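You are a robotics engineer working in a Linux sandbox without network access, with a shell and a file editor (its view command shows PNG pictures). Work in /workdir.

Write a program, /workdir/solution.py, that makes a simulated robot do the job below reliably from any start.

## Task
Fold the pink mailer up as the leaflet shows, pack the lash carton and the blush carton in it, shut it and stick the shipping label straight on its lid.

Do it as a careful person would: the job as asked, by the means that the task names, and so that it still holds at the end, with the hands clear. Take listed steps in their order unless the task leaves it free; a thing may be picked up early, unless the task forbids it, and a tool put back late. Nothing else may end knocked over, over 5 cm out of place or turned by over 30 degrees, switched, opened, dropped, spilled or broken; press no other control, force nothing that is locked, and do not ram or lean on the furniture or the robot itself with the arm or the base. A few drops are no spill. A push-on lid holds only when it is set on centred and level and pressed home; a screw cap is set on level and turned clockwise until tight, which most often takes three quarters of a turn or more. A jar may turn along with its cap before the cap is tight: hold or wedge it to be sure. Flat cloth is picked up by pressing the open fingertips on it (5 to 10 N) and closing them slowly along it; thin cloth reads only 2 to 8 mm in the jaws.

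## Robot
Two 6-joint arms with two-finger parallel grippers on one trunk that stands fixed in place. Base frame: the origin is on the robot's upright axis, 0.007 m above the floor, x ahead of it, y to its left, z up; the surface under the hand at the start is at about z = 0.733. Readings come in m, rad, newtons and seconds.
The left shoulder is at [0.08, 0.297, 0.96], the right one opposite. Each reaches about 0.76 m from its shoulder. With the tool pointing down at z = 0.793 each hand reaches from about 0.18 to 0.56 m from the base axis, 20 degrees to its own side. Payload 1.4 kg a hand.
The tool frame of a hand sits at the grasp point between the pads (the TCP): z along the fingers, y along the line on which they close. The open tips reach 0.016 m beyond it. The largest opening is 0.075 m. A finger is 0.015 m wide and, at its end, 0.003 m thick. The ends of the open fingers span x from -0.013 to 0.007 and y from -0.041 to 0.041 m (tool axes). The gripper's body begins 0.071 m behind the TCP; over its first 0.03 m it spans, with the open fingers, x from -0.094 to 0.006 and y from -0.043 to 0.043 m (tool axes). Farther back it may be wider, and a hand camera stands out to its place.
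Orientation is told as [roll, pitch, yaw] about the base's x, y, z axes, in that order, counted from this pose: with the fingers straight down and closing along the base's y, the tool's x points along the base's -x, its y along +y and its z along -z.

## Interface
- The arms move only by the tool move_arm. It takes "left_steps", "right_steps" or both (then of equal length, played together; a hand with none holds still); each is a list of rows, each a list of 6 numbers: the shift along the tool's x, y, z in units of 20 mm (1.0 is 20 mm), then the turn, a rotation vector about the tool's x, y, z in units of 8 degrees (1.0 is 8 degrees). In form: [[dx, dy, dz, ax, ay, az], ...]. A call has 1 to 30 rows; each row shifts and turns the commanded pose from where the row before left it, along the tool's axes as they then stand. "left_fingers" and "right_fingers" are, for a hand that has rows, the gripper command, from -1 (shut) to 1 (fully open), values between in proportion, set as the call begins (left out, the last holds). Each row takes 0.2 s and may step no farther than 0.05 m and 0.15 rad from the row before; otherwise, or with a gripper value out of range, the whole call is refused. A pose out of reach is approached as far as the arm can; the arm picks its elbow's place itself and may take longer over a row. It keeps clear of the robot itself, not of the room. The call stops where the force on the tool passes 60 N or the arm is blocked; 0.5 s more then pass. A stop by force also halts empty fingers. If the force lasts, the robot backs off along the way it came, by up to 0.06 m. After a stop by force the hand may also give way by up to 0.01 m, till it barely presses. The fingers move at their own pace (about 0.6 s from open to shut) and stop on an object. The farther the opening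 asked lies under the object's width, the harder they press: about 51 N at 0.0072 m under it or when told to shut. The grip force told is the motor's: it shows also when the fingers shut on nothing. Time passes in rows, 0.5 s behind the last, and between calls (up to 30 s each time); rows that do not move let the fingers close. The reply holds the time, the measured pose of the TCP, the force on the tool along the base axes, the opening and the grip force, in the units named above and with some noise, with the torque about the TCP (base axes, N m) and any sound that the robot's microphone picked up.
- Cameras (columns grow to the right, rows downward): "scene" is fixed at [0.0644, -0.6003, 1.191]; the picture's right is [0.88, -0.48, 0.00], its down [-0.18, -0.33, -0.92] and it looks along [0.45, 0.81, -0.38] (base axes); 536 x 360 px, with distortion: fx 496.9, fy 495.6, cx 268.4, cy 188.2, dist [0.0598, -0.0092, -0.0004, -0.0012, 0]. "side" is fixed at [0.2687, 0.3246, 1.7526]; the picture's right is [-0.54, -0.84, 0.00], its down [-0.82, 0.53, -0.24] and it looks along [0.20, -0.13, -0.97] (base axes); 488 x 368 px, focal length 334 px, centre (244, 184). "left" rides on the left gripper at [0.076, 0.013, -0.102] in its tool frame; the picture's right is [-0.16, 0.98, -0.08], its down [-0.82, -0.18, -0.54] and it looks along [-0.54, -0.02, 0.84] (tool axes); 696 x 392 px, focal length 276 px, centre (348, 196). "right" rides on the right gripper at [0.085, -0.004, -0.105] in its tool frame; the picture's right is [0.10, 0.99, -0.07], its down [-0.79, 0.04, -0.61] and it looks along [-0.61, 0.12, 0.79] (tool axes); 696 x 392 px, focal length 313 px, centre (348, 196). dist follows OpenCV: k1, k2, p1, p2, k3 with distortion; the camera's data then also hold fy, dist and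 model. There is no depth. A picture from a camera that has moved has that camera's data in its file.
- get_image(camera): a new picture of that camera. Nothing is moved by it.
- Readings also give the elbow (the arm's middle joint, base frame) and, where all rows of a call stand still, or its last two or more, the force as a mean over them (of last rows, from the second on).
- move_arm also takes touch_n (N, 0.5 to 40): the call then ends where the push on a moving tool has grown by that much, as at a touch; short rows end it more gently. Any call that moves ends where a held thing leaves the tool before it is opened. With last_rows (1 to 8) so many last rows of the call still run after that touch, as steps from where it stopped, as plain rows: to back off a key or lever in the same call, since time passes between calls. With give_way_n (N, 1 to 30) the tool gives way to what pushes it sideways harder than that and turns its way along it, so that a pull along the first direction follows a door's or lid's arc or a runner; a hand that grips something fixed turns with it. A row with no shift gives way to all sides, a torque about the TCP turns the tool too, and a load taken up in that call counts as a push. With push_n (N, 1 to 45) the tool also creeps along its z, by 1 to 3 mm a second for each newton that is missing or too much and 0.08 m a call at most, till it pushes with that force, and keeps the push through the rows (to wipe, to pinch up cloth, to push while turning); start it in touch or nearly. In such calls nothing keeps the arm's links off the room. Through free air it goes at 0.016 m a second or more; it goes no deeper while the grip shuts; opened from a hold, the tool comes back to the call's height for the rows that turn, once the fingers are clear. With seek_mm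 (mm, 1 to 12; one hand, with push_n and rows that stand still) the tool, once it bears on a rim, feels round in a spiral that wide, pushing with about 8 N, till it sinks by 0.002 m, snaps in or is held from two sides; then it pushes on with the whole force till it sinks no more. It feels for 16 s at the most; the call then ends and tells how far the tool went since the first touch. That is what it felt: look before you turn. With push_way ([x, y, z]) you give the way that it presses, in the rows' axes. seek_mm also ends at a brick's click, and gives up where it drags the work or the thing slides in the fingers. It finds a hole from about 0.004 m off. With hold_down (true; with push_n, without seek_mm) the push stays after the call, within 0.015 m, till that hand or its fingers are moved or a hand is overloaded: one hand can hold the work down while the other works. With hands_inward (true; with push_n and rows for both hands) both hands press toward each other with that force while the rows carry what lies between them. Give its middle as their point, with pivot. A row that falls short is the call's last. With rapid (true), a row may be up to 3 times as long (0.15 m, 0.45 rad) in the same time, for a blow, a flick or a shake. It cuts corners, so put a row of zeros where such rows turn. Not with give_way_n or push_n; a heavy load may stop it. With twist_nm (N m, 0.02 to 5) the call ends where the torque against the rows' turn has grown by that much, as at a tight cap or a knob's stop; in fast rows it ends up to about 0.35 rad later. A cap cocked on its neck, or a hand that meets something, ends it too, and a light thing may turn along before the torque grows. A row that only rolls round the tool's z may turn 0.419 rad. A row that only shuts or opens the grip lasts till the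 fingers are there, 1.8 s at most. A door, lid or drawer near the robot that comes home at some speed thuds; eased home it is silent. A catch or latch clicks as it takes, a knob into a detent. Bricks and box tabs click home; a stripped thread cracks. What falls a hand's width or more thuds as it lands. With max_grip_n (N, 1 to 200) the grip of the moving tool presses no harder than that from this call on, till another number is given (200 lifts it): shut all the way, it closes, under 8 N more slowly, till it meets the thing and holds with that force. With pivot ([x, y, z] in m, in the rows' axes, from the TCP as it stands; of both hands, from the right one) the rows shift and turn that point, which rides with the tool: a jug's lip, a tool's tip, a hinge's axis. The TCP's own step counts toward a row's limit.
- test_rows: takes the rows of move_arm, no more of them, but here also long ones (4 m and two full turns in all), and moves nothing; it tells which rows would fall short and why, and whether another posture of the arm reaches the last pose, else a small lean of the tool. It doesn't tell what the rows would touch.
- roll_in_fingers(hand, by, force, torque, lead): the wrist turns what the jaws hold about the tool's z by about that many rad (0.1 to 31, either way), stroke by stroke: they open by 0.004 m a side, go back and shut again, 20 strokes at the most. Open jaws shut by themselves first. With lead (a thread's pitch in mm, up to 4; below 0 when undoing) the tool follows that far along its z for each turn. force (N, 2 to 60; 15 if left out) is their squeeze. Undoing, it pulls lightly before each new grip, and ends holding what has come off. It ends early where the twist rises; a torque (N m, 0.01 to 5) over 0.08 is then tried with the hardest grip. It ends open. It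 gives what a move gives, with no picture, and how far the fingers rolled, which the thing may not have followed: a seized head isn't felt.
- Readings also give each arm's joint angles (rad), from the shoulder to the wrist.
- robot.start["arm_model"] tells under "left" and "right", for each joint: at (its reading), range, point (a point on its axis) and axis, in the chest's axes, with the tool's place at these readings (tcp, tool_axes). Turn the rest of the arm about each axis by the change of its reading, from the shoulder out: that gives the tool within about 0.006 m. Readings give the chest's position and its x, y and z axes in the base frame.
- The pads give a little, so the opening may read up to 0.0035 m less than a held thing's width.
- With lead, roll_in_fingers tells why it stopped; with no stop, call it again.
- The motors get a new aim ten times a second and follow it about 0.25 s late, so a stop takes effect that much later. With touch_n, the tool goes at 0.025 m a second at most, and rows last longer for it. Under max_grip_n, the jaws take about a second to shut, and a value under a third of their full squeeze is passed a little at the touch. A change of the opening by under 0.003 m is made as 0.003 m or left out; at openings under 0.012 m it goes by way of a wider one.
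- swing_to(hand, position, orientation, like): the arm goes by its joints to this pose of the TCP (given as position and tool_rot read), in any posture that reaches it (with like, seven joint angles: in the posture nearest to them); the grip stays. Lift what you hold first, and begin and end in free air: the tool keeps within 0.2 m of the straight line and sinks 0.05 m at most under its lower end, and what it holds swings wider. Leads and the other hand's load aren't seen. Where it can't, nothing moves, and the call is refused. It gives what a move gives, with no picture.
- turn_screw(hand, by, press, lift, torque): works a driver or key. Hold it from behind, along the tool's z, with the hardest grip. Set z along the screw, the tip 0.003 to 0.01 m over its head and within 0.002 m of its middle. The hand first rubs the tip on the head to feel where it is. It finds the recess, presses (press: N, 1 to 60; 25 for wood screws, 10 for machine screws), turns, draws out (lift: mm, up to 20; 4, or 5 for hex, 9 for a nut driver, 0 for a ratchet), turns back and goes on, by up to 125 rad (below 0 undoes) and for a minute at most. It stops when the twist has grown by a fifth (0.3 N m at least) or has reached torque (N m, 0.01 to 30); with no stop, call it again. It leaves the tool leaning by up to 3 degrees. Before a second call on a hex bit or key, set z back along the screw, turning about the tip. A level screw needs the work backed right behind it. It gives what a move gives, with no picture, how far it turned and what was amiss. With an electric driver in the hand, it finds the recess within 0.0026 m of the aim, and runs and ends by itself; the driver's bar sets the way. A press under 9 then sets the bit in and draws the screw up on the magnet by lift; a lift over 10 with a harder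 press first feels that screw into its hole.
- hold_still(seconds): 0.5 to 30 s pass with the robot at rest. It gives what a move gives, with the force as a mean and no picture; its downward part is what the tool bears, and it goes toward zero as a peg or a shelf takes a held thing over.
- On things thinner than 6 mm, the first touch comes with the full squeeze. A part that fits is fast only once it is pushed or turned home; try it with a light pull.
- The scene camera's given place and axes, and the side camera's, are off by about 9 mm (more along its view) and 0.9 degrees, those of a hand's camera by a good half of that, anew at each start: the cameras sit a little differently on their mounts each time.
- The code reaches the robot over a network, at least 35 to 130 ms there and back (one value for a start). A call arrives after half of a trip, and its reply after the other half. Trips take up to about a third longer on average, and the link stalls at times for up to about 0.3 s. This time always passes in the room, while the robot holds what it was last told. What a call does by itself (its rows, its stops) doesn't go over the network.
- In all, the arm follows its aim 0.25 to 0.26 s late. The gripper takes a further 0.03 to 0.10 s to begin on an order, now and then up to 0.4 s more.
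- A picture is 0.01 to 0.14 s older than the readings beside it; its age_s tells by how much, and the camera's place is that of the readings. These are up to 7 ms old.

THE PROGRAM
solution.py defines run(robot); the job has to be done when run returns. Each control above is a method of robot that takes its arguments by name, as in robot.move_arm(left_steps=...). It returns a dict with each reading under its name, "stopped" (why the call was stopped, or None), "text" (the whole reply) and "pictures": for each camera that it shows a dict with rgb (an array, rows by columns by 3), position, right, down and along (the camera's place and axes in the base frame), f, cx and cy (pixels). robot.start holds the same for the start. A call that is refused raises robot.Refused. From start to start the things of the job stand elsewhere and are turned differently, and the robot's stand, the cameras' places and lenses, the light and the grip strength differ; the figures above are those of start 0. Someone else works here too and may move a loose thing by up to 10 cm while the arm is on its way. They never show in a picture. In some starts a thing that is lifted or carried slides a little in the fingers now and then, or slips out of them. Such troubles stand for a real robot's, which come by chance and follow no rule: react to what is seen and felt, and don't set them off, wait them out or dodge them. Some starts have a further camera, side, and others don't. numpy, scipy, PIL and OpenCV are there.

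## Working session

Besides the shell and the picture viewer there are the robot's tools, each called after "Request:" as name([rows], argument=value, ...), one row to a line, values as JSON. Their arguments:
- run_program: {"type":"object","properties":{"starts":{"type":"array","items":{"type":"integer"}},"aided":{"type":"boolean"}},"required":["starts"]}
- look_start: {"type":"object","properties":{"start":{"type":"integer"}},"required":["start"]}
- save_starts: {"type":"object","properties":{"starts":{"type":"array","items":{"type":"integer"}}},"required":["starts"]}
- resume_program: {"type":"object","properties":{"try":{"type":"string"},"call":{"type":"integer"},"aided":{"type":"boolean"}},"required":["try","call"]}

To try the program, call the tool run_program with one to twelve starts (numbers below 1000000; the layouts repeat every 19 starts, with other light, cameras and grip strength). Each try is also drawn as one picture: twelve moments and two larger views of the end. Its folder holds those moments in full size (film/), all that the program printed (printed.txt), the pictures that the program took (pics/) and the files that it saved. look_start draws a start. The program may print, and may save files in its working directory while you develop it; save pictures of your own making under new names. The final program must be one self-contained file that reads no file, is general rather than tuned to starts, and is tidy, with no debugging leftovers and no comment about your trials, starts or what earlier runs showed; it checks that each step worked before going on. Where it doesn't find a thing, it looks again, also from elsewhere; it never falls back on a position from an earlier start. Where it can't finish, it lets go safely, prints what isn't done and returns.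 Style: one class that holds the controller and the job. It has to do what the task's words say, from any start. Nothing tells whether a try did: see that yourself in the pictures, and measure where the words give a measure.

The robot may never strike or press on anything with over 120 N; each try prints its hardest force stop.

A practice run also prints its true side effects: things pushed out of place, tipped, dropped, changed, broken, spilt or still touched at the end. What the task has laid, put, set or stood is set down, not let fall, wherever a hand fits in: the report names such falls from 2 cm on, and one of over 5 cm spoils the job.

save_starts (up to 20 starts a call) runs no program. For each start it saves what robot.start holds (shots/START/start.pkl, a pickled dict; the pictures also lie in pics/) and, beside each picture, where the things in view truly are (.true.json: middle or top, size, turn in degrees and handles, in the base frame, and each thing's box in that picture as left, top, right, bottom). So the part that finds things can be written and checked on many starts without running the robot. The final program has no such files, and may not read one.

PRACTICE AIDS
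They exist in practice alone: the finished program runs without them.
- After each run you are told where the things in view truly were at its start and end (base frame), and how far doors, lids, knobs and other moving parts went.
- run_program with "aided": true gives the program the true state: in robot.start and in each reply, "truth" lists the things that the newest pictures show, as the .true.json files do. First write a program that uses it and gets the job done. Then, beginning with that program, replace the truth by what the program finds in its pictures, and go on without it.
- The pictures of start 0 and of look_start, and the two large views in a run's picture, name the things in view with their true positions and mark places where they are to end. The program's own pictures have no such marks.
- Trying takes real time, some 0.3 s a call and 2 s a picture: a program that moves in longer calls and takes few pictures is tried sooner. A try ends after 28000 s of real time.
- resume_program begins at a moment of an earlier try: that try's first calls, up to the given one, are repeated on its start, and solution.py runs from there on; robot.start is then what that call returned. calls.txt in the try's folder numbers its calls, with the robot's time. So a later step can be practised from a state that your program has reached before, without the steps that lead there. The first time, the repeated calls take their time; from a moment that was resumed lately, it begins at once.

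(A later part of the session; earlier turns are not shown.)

```bash
cd /workdir && cat > t34.py <<'E'
import rep,numpy as np
S=rep.S;D=S.DEG
for n in range(19):
    T=rep.layout(n); m=T['pink mailer']; f=lambda k:'(%4.0f %4.0f %4.0f)'%(*np.array(T[k]['centre'][:2])*1e3,T[k]['yaw'])
    print(n,'mailer (%3.0f %4.0f dir %4.0f)'%(*np.array(m['centre'][:2])*1e3,S.wrap((m['yaw']+90)*D)/D),'label',f('shipping label'),'lash',f('lash carton'),'blush',f('blush carton'),[ (k[:6],*np.round(np.array(t['centre'][:2])*1e3).astype(int).tolist()) for k,t in T.items() if 'mailer' not in k and k not in('shipping label','lash carton','blush carton','label feeder')])
E
./b.sh 99; python3 t34.py
```

```text
0 mailer (448  125 dir  -26) label ( 472 -224  -63) lash ( 499  513  -24) blush ( 406  391  -83) []
1 mailer (480  -71 dir -172) label ( 455 -429  -96) lash ( 362  160  -79) blush ( 524  339   86) []
2 mailer (403   31 dir  -55) label ( 435 -270 -135) lash ( 534  415  149) blush ( 425  345  123) []
3 mailer (447   91 dir   29) label ( 482 -341  -98) lash ( 367  349  -21) blush ( 655  348   36) []
4 mailer (383   61 dir   29) label ( 520 -219 -123) lash ( 612  335 -119) blush ( 444  355 -107) []
5 mailer (424   62 dir -136) label ( 467 -303  -67) lash ( 475  383    7) blush ( 636  342 -109) []
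6 mailer (543  -74 dir  175) label ( 279 -461 -108) lash ( 442  169  150) blush ( 713  104 -174) []
7 mailer (438   67 dir  -30) label ( 464 -270  -65) lash ( 371  334   91) blush ( 466  375 -131) []
8 mailer (439   29 dir   23) label ( 562 -421  -58) lash ( 352  321   -5) blush ( 463  280   39) []
9 mailer (439   37 dir    0) label ( 562 -211 -124) lash ( 579  375  176) blush ( 628  262 -131) []
10 mailer (301  164 dir  -18) label ( 512 -244  -78) lash ( 575  371   18) blush ( 356  461 -146) []
11 mailer (342  224 dir  -13) label ( 499 -273  -63) lash ( 593  473   39) blush ( 294  443   48) []
12 mailer (431  -52 dir  -14) label ( 515 -459 -136) lash ( 590  329 -130) blush ( 572  235   -6) []
13 mailer (391  144 dir  -37) label ( 560 -177  -73) lash ( 451  528  107) blush ( 397  434  -50) []
14 mailer (401   72 dir   13) label ( 524 -240  -49) lash ( 481  360 -154) blush ( 652  398  136) []
15 mailer (354   31 dir    1) label ( 498 -210  -74) lash ( 266  363  163) blush ( 383  398  -34) []
16 mailer (403   27 dir   18) label ( 575 -238  -74) lash ( 348  333   87) blush ( 651  378  -75) []
17 mailer (446   31 dir  -38) label ( 576 -304 -112) lash ( 711  212  154) blush ( 557  375 -151) []
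18 mailer (401 -124 dir   -9) label ( 446 -536  -91) lash ( 479  153   37) blush ( 557  270  -18) []
```

```bash
cd /workdir && python3 - <<'E'
import re
s=open('src/d_plan.py').read()
s=s.replace('strokes.append((ease + 20 * abreast + 20 * abs(part), paths, poses[-1]))','strokes.append((ease + 20 * abreast + 20 * abs(part), paths, poses[-1])); self.robot.opt.get("v") and ease > -200 and print(round(part/DEG), left, right, round(ease), round(abreast, 2), [[round(self.ease(h, p)) for p in path[::3]] for h, path in paths.items()])')
open('src/d_plan.py','w').write(s)
E
./build.sh dev/e10.py dev/e20.py; for n in 2 1; do timeout 200 python3 rep.py n=$n clear=2 v=1 | cut -c1-200 | head -34; done
```

```text
0 (-114, 124, 166) (114, 124, 14) -25 0.57 [[-25, -13, -5, -1, -14], [25, 23, 25, 25, 25]]
0 (-154, -65, -135) (154, 65, 45) 25 0.85 [[25, 25, 25, 25, 25], [25, 25, 25, 25, 25]]
0 (-154, -65, -135) (114, 124, 14) 23 0.94 [[25, 25, 25, 25, 25], [25, 23, 25, 25, 25]]
0 (-154, -65, -135) (89, 230, 37) -11 1.0 [[25, 25, 25, 25, 25], [-7, -11, 25, 25, 25]]
35 (-114, 124, 166) (114, 124, 14) -25 0.57 [[-25, -13, -1, 7, -5], [25, 23, 25, 12, 7]]
35 (-154, -65, -135) (154, 65, 45) 25 0.85 [[25, 25, 25, 25, 25], [25, 25, 25, 25, 25]]
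35 (-154, -65, -135) (114, 124, 14) 7 0.94 [[25, 25, 25, 25, 25], [25, 23, 25, 12, 7]]
35 (-154, -65, -135) (89, 230, 37) -20 0.86 [[25, 25, 25, 25, 25], [-7, -11, 7, -12, -20]]
52 (-114, 124, 166) (114, 124, 14) -25 0.57 [[-25, -13, 3, 9, -2], [25, 23, 25, -5, -12]]
52 (-154, -65, -135) (154, 65, 45) 3 0.85 [[25, 25, 25, 25, 25], [25, 25, 25, 15, 3]]
52 (-154, -65, -135) (114, 124, 14) -12 0.85 [[25, 25, 25, 25, 25], [25, 23, 25, -5, -12]]
52 (-154, -65, -135) (89, 230, 37) -41 0.68 [[25, 25, 25, 25, 25], [-7, -11, 0, -34, -41]]
[2 5.6] slid 54 l[-139 -66  0] F[-3 2 4] w0.0 r[140 69 3] F[ 5 -5 2] w0.0 box[78 45 -0] -29 | L.tip>table:36 L.tip>left_front_ear:5 R.tip>right_back_ear:9 R.tip>floor:3
[4 6.9] seen box[84 45 -0] -28 | R.tip>floor:1 L.tip>table:4
0 (-114, 124, 166) (114, 124, 14) -24 0.66 [[-24, -13, -4, 0, -13], [25, 23, 25, 25, 25]]
0 (-154, -65, -135) (154, 65, 45) 25 0.9 [[25, 25, 25, 25, 25], [25, 25, 25, 25, 25]]
0 (-154, -65, -135) (114, 124, 14) 23 0.97 [[25, 25, 25, 25, 25], [25, 23, 25, 25, 25]]
0 (-154, -65, -135) (89, 230, 37) 2 1.0 [[25, 25, 25, 25, 25], [9, 2, 17, 17, 15]]
35 (-114, 124, 166) (114, 124, 14) -24 0.66 [[-24, -13, 1, 8, -4], [25, 23, 25, 6, -1]]
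35 (-154, -65, -135) (154, 65, 45) 25 0.9 [[25, 25, 25, 25, 25], [25, 25, 25, 25, 25]]
35 (-154, -65, -135) (114, 124, 14) -1 0.93 [[25, 25, 25, 25, 25], [25, 23, 25, 6, -1]]
35 (-154, -65, -135) (89, 230, 37) -28 0.8 [[25, 25, 25, 25, 25], [9, 2, 0, -20, -28]]
45 (-114, 124, 166) (114, 124, 14) -24 0.66 [[-24, -13, 3, 9, -2], [25, 23, 19, -5, -12]]
45 (-154, -65, -135) (154, 65, 45) 3 0.9 [[25, 25, 25, 25, 25], [25, 25, 25, 15, 3]]
45 (-154, -65, -135) (114, 124, 14) -12 0.85 [[25, 25, 25, 25, 25], [25, 23, 19, -5, -12]]
45 (-154, -65, -135) (89, 230, 37) -41 0.68 [[25, 25, 25, 25, 25], [9, 2, -4, -34, -41]]
[6 11.9] slid 55 l[-147 -69  0] F[-5 1 4] w0.0 r[149 74 0] F[ 6 -6 1] w0.0 box[0 3 0] 2 | L.tip>left_front_ear:15 R.tip>right_back_ear:19 L.tip>table:64 R.tip>right_outer:7 L.tip>left_outer:5 R.tip>ta
[8 13.4] seen box[1 2 0] 2 | L.tip>table:4 L.tip>left_front_ear:2 R.tip>right_back_ear:1 L.tip>left_outer:1 R.tip>right_outer:1 R.tip>table:1
0 (-114, 124, 166) (114, 124, 14) -3 0.98 [[-3, 8, 7, 8, -3], [-3, 4, 3, 4, -3]]
0 (-154, -65, -135) (154, 65, 45) 20 0.98 [[25, 25, 25, 25, 25], [20, 25, 25, 25, 20]]
0 (-154, 65, 135) (154, -65, -45) 14 0.83 [[15, 25, 25, 25, 14], [25, 25, 25, 25, 25]]
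0 (-154, -65, -135) (114, 124, 14) -3 0.91 [[25, 25, 25, 25, 25], [-3, 4, 3, 4, -3]]
0 (-114, 124, 166) (154, -65, -45) -3 0.69 [[-3, 8, 7, 8, -3], [25, 25, 25, 25, 25]]
0 (-154, -65, -135) (89, 230, 37) -30 0.77 [[25, 25, 25, 25, 25], [-30, -23, -24, -23, -30]]
0 (114, 124, 14) (-114, 124, 166) 25 0.99 [[25, 25, 25, 25, 25], [25, 25, 25, 25, 25]]
0 (154, 65, 45) (-154, -65, -135) -22 0.86 [[25, 25, 25, 25, 25], [-12, 3, -6, -9, -22]]
0 (154, -65, -45) (-154, 65, 135) -6 0.97 [[-6, 7, 13, 25, 1], [25, 25, 25, 25, 25]]
0 (114, 124, 14) (-154, -65, -135) -22 0.73 [[25, 25, 25, 25, 25], [-12, 3, -6, -9, -22]]
0 (154, -65, -45) (-114, 124, 166) -6 0.89 [[-6, 7, 13, 25, 1], [25, 25, 25, 25, 25]]
0 (89, 230, 37) (-154, -65, -135) -22 0.52 [[25, 5, 4, -4, 25], [-12, 3, -6, -9, -22]]
0 (154, -65, -45) (-89, 230, 143) -6 0.74 [[-6, 7, 13, 25, 1], [25, 16, 25, 19, 25]]
35 (114, 124, 14) (-114, 124, 166) 6 0.73 [[25, 25, 25, 25, 25], [25, 25, 25, 18, 6]]
35 (154, -65, -45) (-154, 65, 135) -9 0.94 [[-6, 7, 25, 25, 25], [25, 25, 15, -1, -9]]
35 (154, -65, -45) (-114, 124, 166) -6 0.89 [[-6, 7, 25, 25, 25], [25, 25, 25, 18, 6]]
35 (154, -65, -45) (-89, 230, 143) -6 0.74 [[-6, 7, 25, 25, 25], [25, 16, 25, 25, 25]]
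55 (154, -65, -45) (-154, 65, 135) -24 0.76 [[-6, 7, 25, 25, 25], [25, 25, 8, -15, -24]]
55 (154, -65, -45) (-114, 124, 166) -9 0.88 [[-6, 7, 25, 25, 25], [25, 25, 25, 4, -9]]
55 (154, -65, -45) (-89, 230, 143) -6 0.74 [[-6, 7, 25, 25, 25], [25, 16, 25, 25, 25]]
75 (154, -65, -45) (-114, 124, 166) -23 0.67 [[-6, 7, 25, 25, 25], [25, 25, 22, -8, -23]]
75 (154, -65, -45) (-89, 230, 143) -6 0.74 [[-6, 7, 25, 25, 25], [25, 16, 25, 13, -1]]
[2 6.0] slid 45 l[112 130 0] F[ 2 -4 4] w0.0 r[-105 132  1] F[ 0 -7 4] w0.0 box[1 7 0] -1 | R.tip>left_wing:13 L.tip>right_wing:10 R.tip>left_back_ear:12 L.tip>right_back_ear:16 L.tip>table:6
[4 7.3] seen box[ 2 7 -0] -1 | R.tip>left_wing:7 L.tip>right_wing:5 R.tip>left_back_ear:7 L.tip>right_back_ear:4 L.tip>table:2
0 (114, 124, 14) (-114, 124, 166) 25 0.99 [[25, 25, 25, 25, 25], [25, 25, 25, 25, 25]]
0 (154, 65, 45) (-154, -65, -135) -22 0.86 [[25, 25, 25, 25, 25], [-20, -7, -10, -8, -22]]
0 (154, -65, -45) (-154, 65, 135) 1 0.96 [[6, 25, 16, 23, 1], [25, 25, 25, 25, 25]]
0 (114, 124, 14) (-154, -65, -135) -22 0.74 [[25, 25, 25, 25, 25], [-20, -7, -10, -8, -22]]
0 (154, -65, -45) (-114, 124, 166) 1 0.88 [[6, 25, 16, 23, 1], [25, 25, 25, 25, 25]]
0 (89, 230, 37) (-154, -65, -135) -22 0.53 [[25, -6, 1, -3, 25], [-20, -7, -10, -8, -22]]
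0 (154, -65, -45) (-89, 230, 143) 1 0.73 [[6, 25, 16, 23, 1], [25, 13, 24, 18, 25]]
35 (114, 124, 14) (-114, 124, 166) 7 0.74 [[25, 25, 25, 25, 25], [25, 25, 25, 18, 7]]
35 (154, -65, -45) (-154, 65, 135) -9 0.94 [[6, 25, 25, 25, 25], [25, 25, 11, 0, -9]]
35 (154, -65, -45) (-114, 124, 166) 6 0.88 [[6, 25, 25, 25, 25], [25, 25, 25, 18, 7]]
35 (154, -65, -45) (-89, 230, 143) 6 0.73 [[6, 25, 25, 25, 25], [25, 13, 25, 25, 25]]
55 (154, -65, -45) (-154, 65, 135) -24 0.77 [[6, 25, 25, 25, 25], [25, 25, 4, -14, -24]]
55 (154, -65, -45) (-114, 124, 166) -9 0.88 [[6, 25, 25, 25, 25], [25, 25, 24, 5, -9]]
55 (154, -65, -45) (-89, 230, 143) 6 0.73 [[6, 25, 25, 25, 25], [25, 13, 25, 25, 25]]
75 (154, -65, -45) (-154, 65, 135) -37 0.51 [[6, 25, 25, 25, 25], [25, 25, -4, -28, -37]]
75 (154, -65, -45) (-114, 124, 166) -22 0.68 [[6, 25, 25, 25, 25], [25, 25, 15, -8, -22]]
```

```bash
cd /workdir && python3 - <<'E'
import re
s=open('src/d_plan.py').read()
s=re.sub(r'strokes.append\(.*','strokes.append((min(ease, 10) + 20 * abreast + 25 * abs(part) - 20 * (part == 0), paths, poses[-1]))',s)
s=s.replace('(0, 35, 55, 75)','(0, 25, 40, 55, 75)')
s=s.replace('[point(poses[0], 22, 0, 3), point(poses[0], 0, 0, 3, 5)]','[point(poses[0], 22, 0, 1), point(poses[0], 18, 0, 4), point(poses[0], 0, 0, 4.5, 6)]')
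s=s.replace('point(b, 0, 0, 3, 3, 3.5 * unit','point(b, 0, 0, 4.5, 3, 4.5 * unit')
s=s.replace('f"slid {score:.0f}"','f"slid {score:.0f} to {yaw_of(self.box) / DEG + 90:.0f}"')
open('src/d_plan.py','w').write(s)
E
./build.sh dev/e10.py dev/e20.py; for n in 2 1 5 6 13 3 10 18; do echo == $n; timeout 200 python3 rep.py n=$n clear=2 muf=.8 | grep -v seen | cut -c1-190 | head -34; done
```

```text
== 2
[2 6.4] slid 50 to -3 l[-148 -65  0] F[-6 2 4] w0.0 r[151 68 1] F[ 7 -11 4] w0.0 box[1 2 0] 1 | L.tip>table:47 R.tip>table:26 R.tip>right_back_ear:10 L.tip>left_front_ear:10 R.tip>right_oute
took 1 s
== 1
[2 7.8] slid 41 to 263 l[156 -60 0] F[-1 -6 4] w0.0 r[-91 228 1] F[11 9 3] w0.0 box[ 1 -1 0] 1 | L.tip>table:57 R.tip>table:26 R.tip>left_wing:11 L.tip>right_outer:21 L.tip>right_front_ear:6
[6 16.9] slid 28 to -21 l[-152 -66  0] F[-5 2 5] w0.0 r[ 84 235 3] F[4 2 4] w0.0 box[-4 5 0] 2 BENT{'l': 4, 'r': 2} | L.tip>table:10 R.tip>table:38 L.tip>left_front_ear:97 R.tip>right_wing:9
[10 23.0] slid 36 to -3 l[-147 -65  0] F[-6 2 4] w0.0 r[152 67 1] F[ 7 -10 4] w0.0 box[1 1 0] 0 | R.tip>table:24 L.tip>table:39 L.tip>left_front_ear:7 R.tip>right_back_ear:10 R.tip>right_out
took 4 s
== 5
[2 6.0] slid 44 to 264 l[157 -59 0] F[-1 -5 4] w0.0 r[-92 228 1] F[9 8 4] w0.0 box[ 2 -1 0] 1 | L.tip>table:46 R.tip>table:20 L.tip>right_front_ear:6 R.tip>left_wing:9 L.tip>right_outer:4 R.
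[6 15.1] slid 32 to -20 l[-153 -65  0] F[-5 2 5] w0.0 r[ 84 235 3] F[4 2 3] w0.0 box[-4 6 0] 2 BENT{'l': 3, 'r': 3} | L.tip>table:45 R.tip>table:15 L.tip>left_front_ear:110 R.tip>lid:7 L.tip
[10 21.2] slid 35 to -3 l[-147 -65  0] F[-6 2 4] w0.0 r[152 67 1] F[ 6 -9 4] w0.0 box[1 1 0] 0 | R.tip>table:19 L.tip>table:23 L.tip>left_front_ear:6 R.tip>right_back_ear:6 L.tip>left_outer:
took 4 s
== 6
[2 7.6] slid 44 to 120 l[105 120 0] F[-6 8 5] w0.0 r[-101 136  2] F[-7 -5 1] w0.0 box[-11 7 0] -4 | L.tip>table:29 R.tip>table:10 R.tip>left_wing:7 L.tip>right_wing:7 R.tip>left_back_ear:7 L
[6 14.5] slid 37 to 95 l[ 99 225 0] F[-6 4 3] w0.0 r[-158 -56  0] F[ 2 -3 3] w0.0 box[-1 -1 0] -3 | R.tip>table:52 L.tip>table:36 R.tip>left_front_ear:6 L.tip>lid:7 R.tip>left_outer:5
[10 23.6] slid 20 to 19 l[-100 209  1] F[-15 -20 8] w0.0 r[164 -43 3] F[ 4 10 4] w0.0 box[-13 -41 4] -0 rfe=-5 row=-4 BENT{'r': 6} | R.tip>table:33 L.tip>table:26 L.tip>lid:7 L.tip>tuck:12 R
[14 33.7] slid 24 to 18 l[-102 210  1] F[-15 -20 8] w0.0 r[164 -43 3] F[ 4 10 4] w0.0 box[-13 -42 10] 0 tilt2 riw=3 row=-3 | R.tip>right_outer:13 left_GUARD:99 L.tip>table:39 L.fing>lid:9 L.
[18 44.0] slid 25 to 19 l[-102 211  1] F[-15 -18 8] w0.0 r[164 -43 3] F[ 4 10 4] w0.0 box[-13 -41 10] 0 tilt2 rfe=-3 riw=3 row=-3 | R.tip>right_outer:13 left_GUARD:99 L.tip>table:20 L.fing>l
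[22 54.3] slid 25 to 19 l[-103 211  0] F[-15 -17 8] w0.0 r[164 -43 3] F[ 4 10 4] w0.0 box[-13 -41 7] 1 tilt1 rfe=-4 riw=3 row=-3 | R.tip>right_outer:12 left_GUARD:99 L.tip>table:31 L.tip>lef
[26 64.4] slid 25 to 19 l[-102 210  1] F[-15 -18 8] w0.0 r[164 -43 3] F[ 4 10 4] w0.0 box[-13 -41 11] 0 tilt3 fw=3 riw=3 | R.tip>right_outer:13 left_GUARD:99 L.tip>table:29 L.fing>lid:7 L.fi
[30 74.7] slid 25 to 19 l[-102 211  1] F[-15 -18 8] w0.0 r[164 -43 3] F[ 4 10 4] w0.0 box[-13 -42 10] 0 tilt2 rfe=-3 riw=3 row=-3 | R.tip>right_outer:11 left_GUARD:99 L.tip>table:32 L.fing>l
bring_blank:661 <experiment:1147 RuntimeError('the flat mailer could not be slid into place')
took 13 s
== 13
[2 5.6] slid 44 to -3 l[-148 -65  0] F[-6 2 4] w0.0 r[152 67 1] F[ 6 -10 4] w0.0 box[1 1 0] 0 | L.tip>table:31 R.tip>table:14 R.tip>right_back_ear:9 L.tip>left_front_ear:7 L.tip>left_outer:7
took 1 s
== 3
[2 5.8] slid 42 to -3 l[-151 71  0] F[-2 -8 3] w0.0 r[145 -70 0] F[5 1 4] w0.0 box[-4 -0 -0] -2 | R.tip>table:56 L.tip>table:11 R.tip>right_front_ear:5 L.tip>left_back_ear:6 R.tip>right_oute
took 1 s
== 10
[2 5.8] slid 35 to -3 l[-146 -65  0] F[-5 2 4] w0.0 r[154 67 1] F[ 7 -10 4] w0.0 box[3 1 0] 0 | R.tip>table:31 L.tip>table:26 L.tip>left_front_ear:6 R.tip>right_back_ear:6 R.tip>right_outer:
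took 1 s
== 18
[2 7.4] slid 31 to -3 l[-150 -65  0] F[-6 2 4] w0.0 r[149 67 1] F[ 6 -9 4] w0.0 box[-1 1 0] 0 | L.tip>table:74 R.tip>table:31 L.tip>left_outer:12 R.tip>right_back_ear:17 L.tip>left_front_ear
took 2 s
```

```bash
cd /workdir && cat > dev/e20.py <<'E'

def experiment(j,tag):
    j.look('scene'); j.label=true_pose(j,'shipping label') if 'shipping label' in j.robot.T else pose((500,-600,800))
    j.bring_blank(P(j,'f',420,115,-3)); keep(j,'placed')
E
./build.sh dev/e10.py dev/e20.py; cat runs/082_start5/out.txt | head -8
```

```text
== state 22 cal
[6, 6] 33.16913959474441 [-5.7 11.3 -1.5]
[23 26.5] down l[ 28 -92 5] F[-3 -1 6] w0.0 r[-30 183 4] F[2 2 6] w0.0 box[0 0 0] -1 
[24 30.1] dragged l[ 8 -88 3] F[-4 1 4] w0.0 r[ -3 188 7] F[8 1 8] w0.0 box[-41 21 0] -28 
[26 31.5] seen box[-41 20 0] -27 
[27 35.1] down l[-63 -82 4] F[2 0 7] w0.0 r[ 62 171 5] F[ 1 -0 7] w0.0 box[0 0 0] 0 
[28 38.3] dragged l[-73 -68 4] F[-4 4 4] w0.0 r[ 83 159 8] F[11 -6 10] w0.0 box[-44 33 0] -33 
[30 39.5] seen box[-44 32 0] -33 
```

Request:
resume_program(try="082_start5", call=22, aided=true)

```text
start 5: the program ran to its end; ended at 60 s after 22 calls; force stops 0; side effects: none; picture: runs/084_start5/film.png
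truly, at the start (base frame, m): pink mailer middle [0.424, 0.062, 0.737], turned 134.0 degrees; lash carton middle [0.475, 0.383, 0.744], turned 7.0 degrees; pink mailer inside top [0.421, 0.059, 0.738], turned 134.0 degrees; blush carton middle [0.636, 0.342, 0.745], turned -109.0 degrees; shipping label middle [0.467, -0.303, 0.81], turned -67.0 degrees; pink mailer lid middle [0.299, -0.06, 0.737], turned to -0.0 degrees (shut 90.0, open 0.0); pink mailer back wall middle [0.361, 0.0, 0.737], turned to -0.0 degrees (shut 90.0, open 0.0); pink mailer left lid wing middle [0.376, -0.139, 0.737], turned to 0.0 degrees (shut 90.0, open 0.0); pink mailer tuck flap middle [0.24, -0.118, 0.737], turned to -0.0 degrees (shut 90.0, open 0.0); pink mailer left back ear middle [0.446, -0.084, 0.737], turned to 0.0 degrees (shut 90.0, open 0.0); pink mailer right lid wing middle [0.222, 0.018, 0.737], turned to 0.0 degrees (shut 90.0, open 0.0); pink mailer right back ear middle [0.278, 0.087, 0.737], turned to 0.0 degrees (shut 90.0, open 0.0); pink mailer right inner wall middle [0.285, 0.204, 0.737], turned to 0.0 degrees (shut 90.0, open 0.0); pink mailer right wall top middle [0.309, 0.18, 0.737], turned to -0.0 degrees (shut 90.0, open 0.0); pink mailer left outer wall middle [0.515, -0.031, 0.737], turned to -0.0 degrees (shut 90.0, open 0.0); pink mailer right outer wall middle [0.333, 0.155, 0.737], turned to -0.0 degrees (shut 90.0, open 0.0)
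truly, at the end (base frame, m): pink mailer middle [0.416, 0.099, 0.737], turned -97.0 degrees; lash carton middle [0.475, 0.383, 0.744], turned 7.0 degrees; pink mailer inside top [0.42, 0.098, 0.738], turned -97.0 degrees; blush carton middle [0.636, 0.342, 0.745], turned -109.0 degrees; shipping label middle [0.467, -0.303, 0.81], turned -67.0 degrees; pink mailer right back ear middle [0.487, -0.031, 0.737], turned to -0.0 degrees (shut 90.0, open 0.0); pink mailer left front ear middle [0.345, 0.228, 0.737], turned to 0.3 degrees (shut 90.0, open 0.0); pink mailer left wall top middle [0.437, 0.262, 0.737], turned to 0.1 degrees (shut 90.0, open 0.0); pink mailer left inner wall middle [0.441, 0.296, 0.737], turned to 0.0 degrees (shut 90.0, open 0.0); pink mailer right lid wing middle [0.576, -0.033, 0.737], turned to 0.0 degrees (shut 90.0, open 0.0); pink mailer left outer wall middle [0.433, 0.228, 0.737], turned to 0.0 degrees (shut 90.0, open 0.0); pink mailer right wall top middle [0.396, -0.065, 0.737], turned to 0.0 degrees (shut 90.0, open 0.0); pink mailer right outer wall middle [0.4, -0.03, 0.737], turned to 0.0 degrees (shut 90.0, open 0.0); pink mailer right inner wall middle [0.391, -0.099, 0.737], turned to -0.0 degrees (shut 90.0, open 0.0); pink mailer back wall middle [0.504, 0.088, 0.737], turned to 0.0 degrees (shut 90.0, open 0.0); pink mailer front wall middle [0.329, 0.11, 0.737], turned to -0.0 degrees (shut 90.0, open 0.0)
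truly, parts that move: pink mailer lid turns from 90 (shut) to 0 (open) degrees: -0 at the start, -0 to -0 on the way, 0 at the end; pink mailer back wall turns from 90 (shut) to 0 (open) degrees: -0 at the start, -0 to -0 on the way, 0 at the end; pink mailer left lid wing turns from 90 (shut) to 0 (open) degrees: 0 at the start, 0 to 0 on the way, 0 at the end; pink mailer tuck flap turns from 90 (shut) to 0 (open) degrees: -0 at the start, -0 to -0 on the way, 0 at the end; pink mailer left back ear turns from 90 (shut) to 0 (open) degrees: 0 at the start, 0 to 0 on the way, 0 at the end; pink mailer right lid wing turns from 90 (shut) to 0 (open) degrees: 0 at the start, 0 to 0 on the way, 0 at the end; pink mailer right back ear turns from 90 (shut) to 0 (open) degrees: 0 at the start, 0 to 0 on the way, -0 at the end; pink mailer right inner wall turns from 90 (shut) to 0 (open) degrees: 0 at the start, 0 to 0 on the way, -0 at the end
```

```bash
cd /workdir && ./last.sh
```

```text
## runs/084_start5
resumed /workdir/runs/082_start5/state_22_cal.pkl
[25 29.1] slid 41 to 266 l[148 -61 0] F[-3 -4 3] w0.0 r[-65 248 2] F[10 8 3] w0.0 box[ 3 12 0] -6 
[27 30.8] seen box[ 2 11 0] -6 
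[29 38.9] slid 30 to -25 l[-163 -29  0] F[-4 6 4] w0.0 r[142 197 2] F[14 -5 9] w0.0 box[ 0 -3 0] -13 BENT{'l': 4}
[31 40.6] seen box[ 2 -5 0] -8 BENT{'r': 3}
[33 46.0] slid 42 to -3 l[-154 -49  0] F[-5 3 3] w0.0 r[164 30 2] F[ 5 -11 6] w0.0 box[ 4 -7 0] -9 
[35 47.8] seen box[ 4 -8 0] -9 
[37 52.0] slid 33 to -3 l[-154 -58 -0] F[-7 4 4] w0.0 r[159 42 2] F[ 6 -10 5] w0.0 box[ 2 -6 0] -6 
[39 53.6] seen box[ 2 -6 0] -6 
[41 57.8] slid 31 to -3 l[-146 -71 -0] F[-4 1 5] w0.0 r[159 46 2] F[ 0 -1 3] w0.0 box[ 5 -10 0] -3 
[43 59.4] seen box[ 5 -10 0] -3 
== state 43 placed
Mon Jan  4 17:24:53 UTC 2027
```

```bash
cd /workdir && python3 - <<'E'
import re
s=open('src/d_plan.py').read()
s=s.replace('[point(poses[0], 22, z) for z in (70, 8)] + [point(poses[0], 22, 0, 1), point(poses[0], 18, 0, 4), point(poses[0], 0, 0, 4.5, 6)]','[point(poses[0], 9, z) for z in (70, 10)] + [point(poses[0], 9, 0, 1), point(poses[0], 7, 0, 4), point(poses[0], 0, 0, 4, 1)]')
s=s.replace('point(b, 0, 0, 4.5, 3, 4.5 * unit','point(b, 0, 0, 4, 1, 4 * unit')
s=s.replace('''        self.move(speed=100, **{hand: path[2:-3]''','''        self.settle(*SIDE, within=2); status(self, "over", *SIDE)
        self.move(speed=100, **{hand: path[2:-3]''')
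open('src/d_plan.py','w').write(s)
E
./build.sh dev/e10.py dev/e20.py; for n in 2 1 6 10; do echo == $n; timeout 200 python3 rep.py n=$n clear=2 muf=.8 | grep slid | cut -c1-150 | head -6; done
```

```text
== 2
[4 6.9] slid 50 to -3 l[-151 -64  0] F[-4 3 4] w0.0 r[150 64 0] F[ 6 -12 4] w0.0 box[-1 0 -0] -0 | L.tip>table:54 R.tip>table:25 L.tip>left_front_ear:
== 1
[4 8.3] slid 42 to 263 l[154 -60 0] F[-3 -4 4] w0.0 r[-88 227 0] F[13 8 4] w0.0 box[1 3 0] -1 | L.tip>table:53 R.tip>table:41 R.tip>left_wing:9 L.tip>
[11 19.1] slid 29 to -23 l[-156 -60 -1] F[-4 5 6] w0.0 r[ 87 234 2] F[3 0 4] w0.0 box[-5 5 -0] -1 | L.tip>table:40 R.tip>table:34 L.tip>left_front_ear
[17 26.0] slid 38 to -3 l[-148 -66  0] F[-4 3 4] w0.0 r[152 65 0] F[ 5 -11 4] w0.0 box[ 1 -1 0] -0 | R.tip>table:25 L.tip>table:20 L.tip>left_front_ea
== 6
[4 8.1] slid 44 to 120 l[112 121 0] F[-6 7 4] w0.0 r[-108 125  0] F[-7 -7 3] w0.0 box[0 0 0] -0 | L.tip>table:43 R.tip>table:32 R.tip>left_wing:9 L.ti
[9 14.5] slid 37 to 94 l[ 94 233 0] F[-9 4 4] w0.0 r[-155 -61  0] F[ 4 -2 4] w0.0 box[-3 8 0] 3 | L.tip>table:16 R.tip>table:37 L.tip>right_wing:7 R.t
[13 19.2] slid 18 to 72 l[ 90 232 1] F[-12 1 4] w0.0 r[-158 -63  0] F[ 1 -6 4] w0.0 box[-8 6 0] 2 | L.tip>table:37 R.tip>table:24 R.tip>left_front_ear
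[20 29.0] slid 35 to -1 l[-112 125  0] F[ -4 -16 4] w0.0 r[154 -58 -1] F[3 5 6] w0.0 box[1 5 0] 2 | R.tip>table:53 L.tip>table:15 R.tip>right_front_ea
== 10
[4 6.3] slid 35 to -3 l[-153 -62  0] F[-4 3 5] w0.0 r[151 64 0] F[ 6 -11 4] w0.0 box[-2 0 0] -1 | L.tip>table:32 R.tip>table:26 R.tip>right_back_ear:2
```

Request:
resume_program(try="082_start10", call=22, aided=true)

```text
start 10: the program ran to its end; ended at 86 s after 49 calls; force stops 0; side effects: none; picture: runs/085_start10/film.png
truly, at the start (base frame, m): pink mailer middle [0.301, 0.164, 0.749], turned -108.0 degrees; lash carton middle [0.575, 0.371, 0.756], turned 18.0 degrees; pink mailer inside top [0.305, 0.163, 0.751], turned -108.0 degrees; blush carton middle [0.356, 0.461, 0.757], turned -146.0 degrees; shipping label middle [0.512, -0.244, 0.823], turned -78.0 degrees; pink mailer right wall top middle [0.25, 0.007, 0.749], turned to 0.0 degrees (shut 90.0, open 0.0); pink mailer right outer wall middle [0.26, 0.04, 0.749], turned to -0.0 degrees (shut 90.0, open 0.0); pink mailer left front ear middle [0.256, 0.305, 0.749], turned to -0.0 degrees (shut 90.0, open 0.0); pink mailer right inner wall middle [0.239, -0.025, 0.749], turned to 0.0 degrees (shut 90.0, open 0.0); pink mailer right back ear middle [0.346, 0.023, 0.749], turned to 0.0 degrees (shut 90.0, open 0.0); pink mailer left outer wall middle [0.341, 0.288, 0.749], turned to -0.0 degrees (shut 90.0, open 0.0); pink mailer left wall top middle [0.352, 0.321, 0.749], turned to 0.0 degrees (shut 90.0, open 0.0); pink mailer front wall middle [0.217, 0.191, 0.749], turned to 0.0 degrees (shut 90.0, open 0.0); pink mailer left inner wall middle [0.363, 0.353, 0.749], turned to 0.0 degrees (shut 90.0,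 open 0.0); pink mailer right front ear middle [0.181, 0.077, 0.749], turned to -0.0 degrees (shut 90.0, open 0.0); pink mailer left back ear middle [0.42, 0.251, 0.749], turned to 0.0 degrees (shut 90.0, open 0.0)
truly, at the end (base frame, m): pink mailer middle [0.396, 0.107, 0.749], turned -100.0 degrees; lash carton middle [0.575, 0.371, 0.756], turned 18.0 degrees; pink mailer inside top [0.4, 0.107, 0.751], turned -100.0 degrees; blush carton middle [0.356, 0.461, 0.757], turned -146.0 degrees; shipping label middle [0.512, -0.244, 0.823], turned -78.0 degrees; pink mailer right back ear middle [0.46, -0.026, 0.749], turned to 0.1 degrees (shut 90.0, open 0.0); pink mailer left front ear middle [0.331, 0.241, 0.749], turned to 0.4 degrees (shut 90.0, open 0.0); pink mailer right lid wing middle [0.548, -0.032, 0.75], turned to 1.3 degrees (shut 90.0, open 0.0); pink mailer left wall top middle [0.425, 0.269, 0.749], turned to -0.1 degrees (shut 90.0, open 0.0); pink mailer left inner wall middle [0.431, 0.303, 0.749], turned to 0.1 degrees (shut 90.0, open 0.0); pink mailer left outer wall middle [0.419, 0.235, 0.749], turned to 0.0 degrees (shut 90.0, open 0.0); pink mailer right outer wall middle [0.373, -0.021, 0.749], turned to -0.0 degrees (shut 90.0, open 0.0); pink mailer right wall top middle [0.367, -0.055, 0.749], turned to 0.1 degrees (shut 90.0, open 0.0); pink mailer right inner wall middle [0.361, -0.089, 0.749], turned to 0.1 degrees (shut 90.0, open 0.0); pink mailer back wall middle [0.482, 0.092, 0.749], turned to -0.0 degrees (shut 90.0, open 0.0); pink mailer lid middle [0.567, 0.076, 0.749], turned to 0.0 degrees (shut 90.0, open 0.0)
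truly, parts that move: pink mailer right wall top turns from 90 (shut) to 0 (open) degrees: 0 at the start, 0 to 0.1 on the way, 0.1 at the end; pink mailer right outer wall turns from 90 (shut) to 0 (open) degrees: -0 at the start, -0 to 0.1 on the way, -0 at the end; pink mailer left front ear turns from 90 (shut) to 0 (open) degrees: -0 at the start, -0 to 0.4 on the way, 0.4 at the end; pink mailer right inner wall turns from 90 (shut) to 0 (open) degrees: 0 at the start, 0 to 0.1 on the way, 0.1 at the end; pink mailer right back ear turns from 90 (shut) to 0 (open) degrees: 0 at the start, 0 to 0.1 on the way, 0.1 at the end; pink mailer left outer wall turns from 90 (shut) to 0 (open) degrees: -0 at the start, -0 to 0.3 on the way, 0 at the end; pink mailer left wall top turns from 90 (shut) to 0 (open) degrees: 0 at the start, -0.1 to 0.2 on the way, -0.1 at the end; pink mailer front wall turns from 90 (shut) to 0 (open) degrees: 0 at the start, 0 to 0 on the way, 0 at the end
```

```bash
cd /workdir && ./last.sh
```

```text
## runs/085_start10
resumed /workdir/runs/082_start10/state_22_cal.pkl
[27 28.8] over l[-217 -154 10] F[ 0 -1 -0] w0.0 r[129 -99 11] F[-0 1 1] w0.0 box[ -44 -127  0] -15 
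[28 32.5] slid 35 to -3 l[-167 -79  2] F[-8 2 6] w0.0 r[161 44 -1] F[ 4 -8 2] w0.0 box[ -7 -54 0] -15 
[30 33.9] seen box[ -6 -54 0] -15 
[32 36.7] over l[-180 -80 10] F[-0 1 1] w0.0 r[168 -27 9] F[-0 1 1] w0.0 box[ -6 -54 0] -15 
[33 39.5] slid 35 to -3 l[-164 -76  1] F[-7 3 7] w0.0 r[164 36 -0] F[ 5 -9 5] w0.0 box[ -4 -53 0] -15 
[35 41.0] seen box[ 1 -52 0] -15 
[39 45.5] over l[-171 -80 10] F[ 1 1 -0] w0.0 r[175 -26 7] F[ 2 -3 -1] w0.0 box[ 1 -52 0] -14 
[40 48.4] slid 35 to -3 l[-162 -73  1] F[-7 1 7] w0.0 r[160 56 -1] F[ 3 -7 1] w0.0 box[ 3 -45 0] -14 
[42 49.8] seen box[ 18 -45 0] -11 
[45 53.4] over l[-153 -86 11] F[1 0 1] w0.0 r[188 -5 9] F[ 1 -2 0] w0.0 box[ 18 -45 0] -11 
[46 56.1] slid 34 to -3 l[-159 -73  1] F[-5 4 7] w0.0 r[179 18 0] F[ 3 -8 5] w0.0 box[ 12 -41 0] -10 
[48 57.6] seen box[ 11 -40 0] -9 
[52 61.9] over l[-158 -85 12] F[-0 -1 -0] w0.0 r[181 6 9] F[-2 3 -2] w0.0 box[ 11 -40 0] -9 
[53 64.5] slid 33 to -3 l[-159 -71  1] F[-5 1 7] w0.0 r[173 45 -0] F[ 2 -4 2] w0.0 box[ 8 -30 0] -7 
[55 66.0] seen box[ 8 -30 0] -7 
[57 68.4] over l[-160 -81 10] F[ 1 -0 1] w0.0 r[177 22 11] F[ 3 -5 0] w0.0 box[ 8 -30 0] -7 
[58 71.1] slid 32 to -3 l[-161 -71  1] F[-6 1 8] w0.0 r[172 37 -0] F[ 3 -6 4] w0.0 box[ 8 -30 0] -7 
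[60 72.5] seen box[ 9 -30 0] -7 
[62 75.2] over l[-159 -80 11] F[-0 -0 1] w0.0 r[177 23 9] F[0 0 1] w0.0 box[ 9 -30 0] -7 
[63 77.9] slid 32 to -3 l[-162 -70  1] F[-6 1 7] w0.0 r[172 37 -1] F[ 7 -13 6] w0.0 box[ 7 -29 0] -8 
[65 79.4] seen box[ 8 -29 0] -7 
[67 81.9] over l[-160 -82  9] F[-2 -0 -0] w0.0 r[176 22 11] F[0 0 1] w0.0 box[ 8 -29 0] -7 
[68 84.6] slid 32 to -3 l[-159 -76  2] F[-6 4 7] w0.0 r[170 35 -0] F[-2 1 5] w0.0 box[ 7 -29 0] -7 
[70 86.0] seen box[ 8 -29 0] -7 
bring_blank:662 <experiment:1148 RuntimeError('the flat mailer could not be slid into place')
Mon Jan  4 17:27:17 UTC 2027
```

View /workdir/runs/085_start10/film.png

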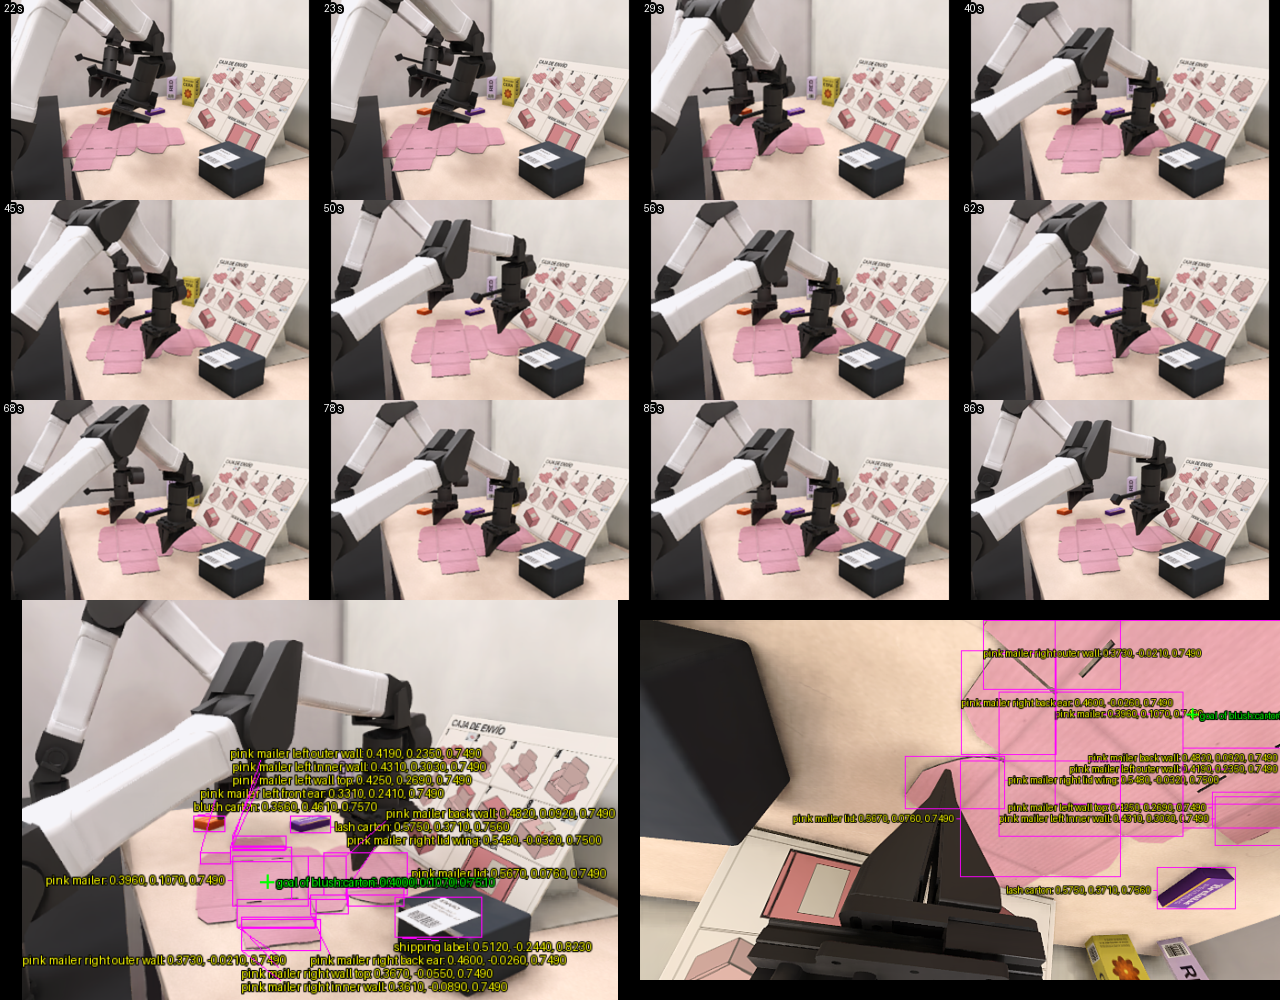

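```bash
cd /workdir; ./b.sh 99; cp solution.py st/sol.py; cat > t35.py <<'E'
from grid import *
grid(None,['front','back','lid'],dict(k=2,clear=1),x=[350,370,390],y=[80,150],yaw=[-98,-90,-82])
E
time python3 t35.py
```

```text
350 80 -98 | 77 77 1 lG@50 lG@before lG@grip lG@in lG@under rG@by rG@over rG@pinch
350 80 -90 | 79 76 2 lG@50 lG@before lG@grip lG@in lG@under rG@by rG@over rG@pinch
350 80 -82 | 77 78 2 lG@50 lG@V lG@before lG@grip lG@in lG@under rG@by rG@over rG@pinch lB15
350 150 -98 | 41 -0 -0 lG@50 lG@before lG@grip lG@in lG@under rG@by rG@over rG@pinch lB10 L.cam>left_inner
350 150 -90 | 81 77 1 lG@50 lG@before lG@grip lG@in lG@under rG@by rG@over rG@pinch L.cam>left_inner
350 150 -82 | 78 79 1 lG@50 lG@V lG@before lG@grip lG@in lG@under rG@by rG@over rG@pinch
370 80 -98 | 82 77 1 lG@before lG@grip lG@in lG@under rG@by rG@over rG@pinch
370 80 -90 | 81 76 2 lG@50 lG@before lG@grip lG@in lG@under rG@by rG@over rG@pinch
370 80 -82 | 80 77 3 lG@50 lG@before lG@grip lG@in lG@under rG@by rG@pinch lB12 L.cam>left_inner R.j5>lid
370 150 -98 | 41 -0 -0 lG@before lG@grip lG@in lG@under rG@by rG@over rG@pinch lB8 L.cam>left_inner
370 150 -90 | 79 79 2 lG@50 lG@before lG@grip lG@in lG@under rG@by rG@over rG@pinch L.cam>left_inner
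370 150 -82 | 77 77 1 lG@50 lG@before lG@grip lG@in lG@under rG@by rG@pinch R.j5>lid
390 80 -98 | 82 77 1 rG@by rG@pinch L.cam>left_inner
390 80 -90 | 78 75 3 lG@50 lG@before lG@grip lG@in lG@under rG@pinch L.cam>left_inner
390 80 -82 | 78 78 1 lG@50 lG@before lG@grip lG@in lG@under R.j5>lid
390 150 -98 | 41 -0 -0 rG@by rG@pinch L.cam>left_inner
390 150 -90 | 81 76 5 lG@50 lG@before lG@grip lG@in lG@under rG@pinch L.cam>left_inner
390 150 -82 | 77 71 7 lG@50 lG@before lG@grip lG@in lG@under
real	1m19.936s
user	2m27.495s
sys	0m0.473s
```

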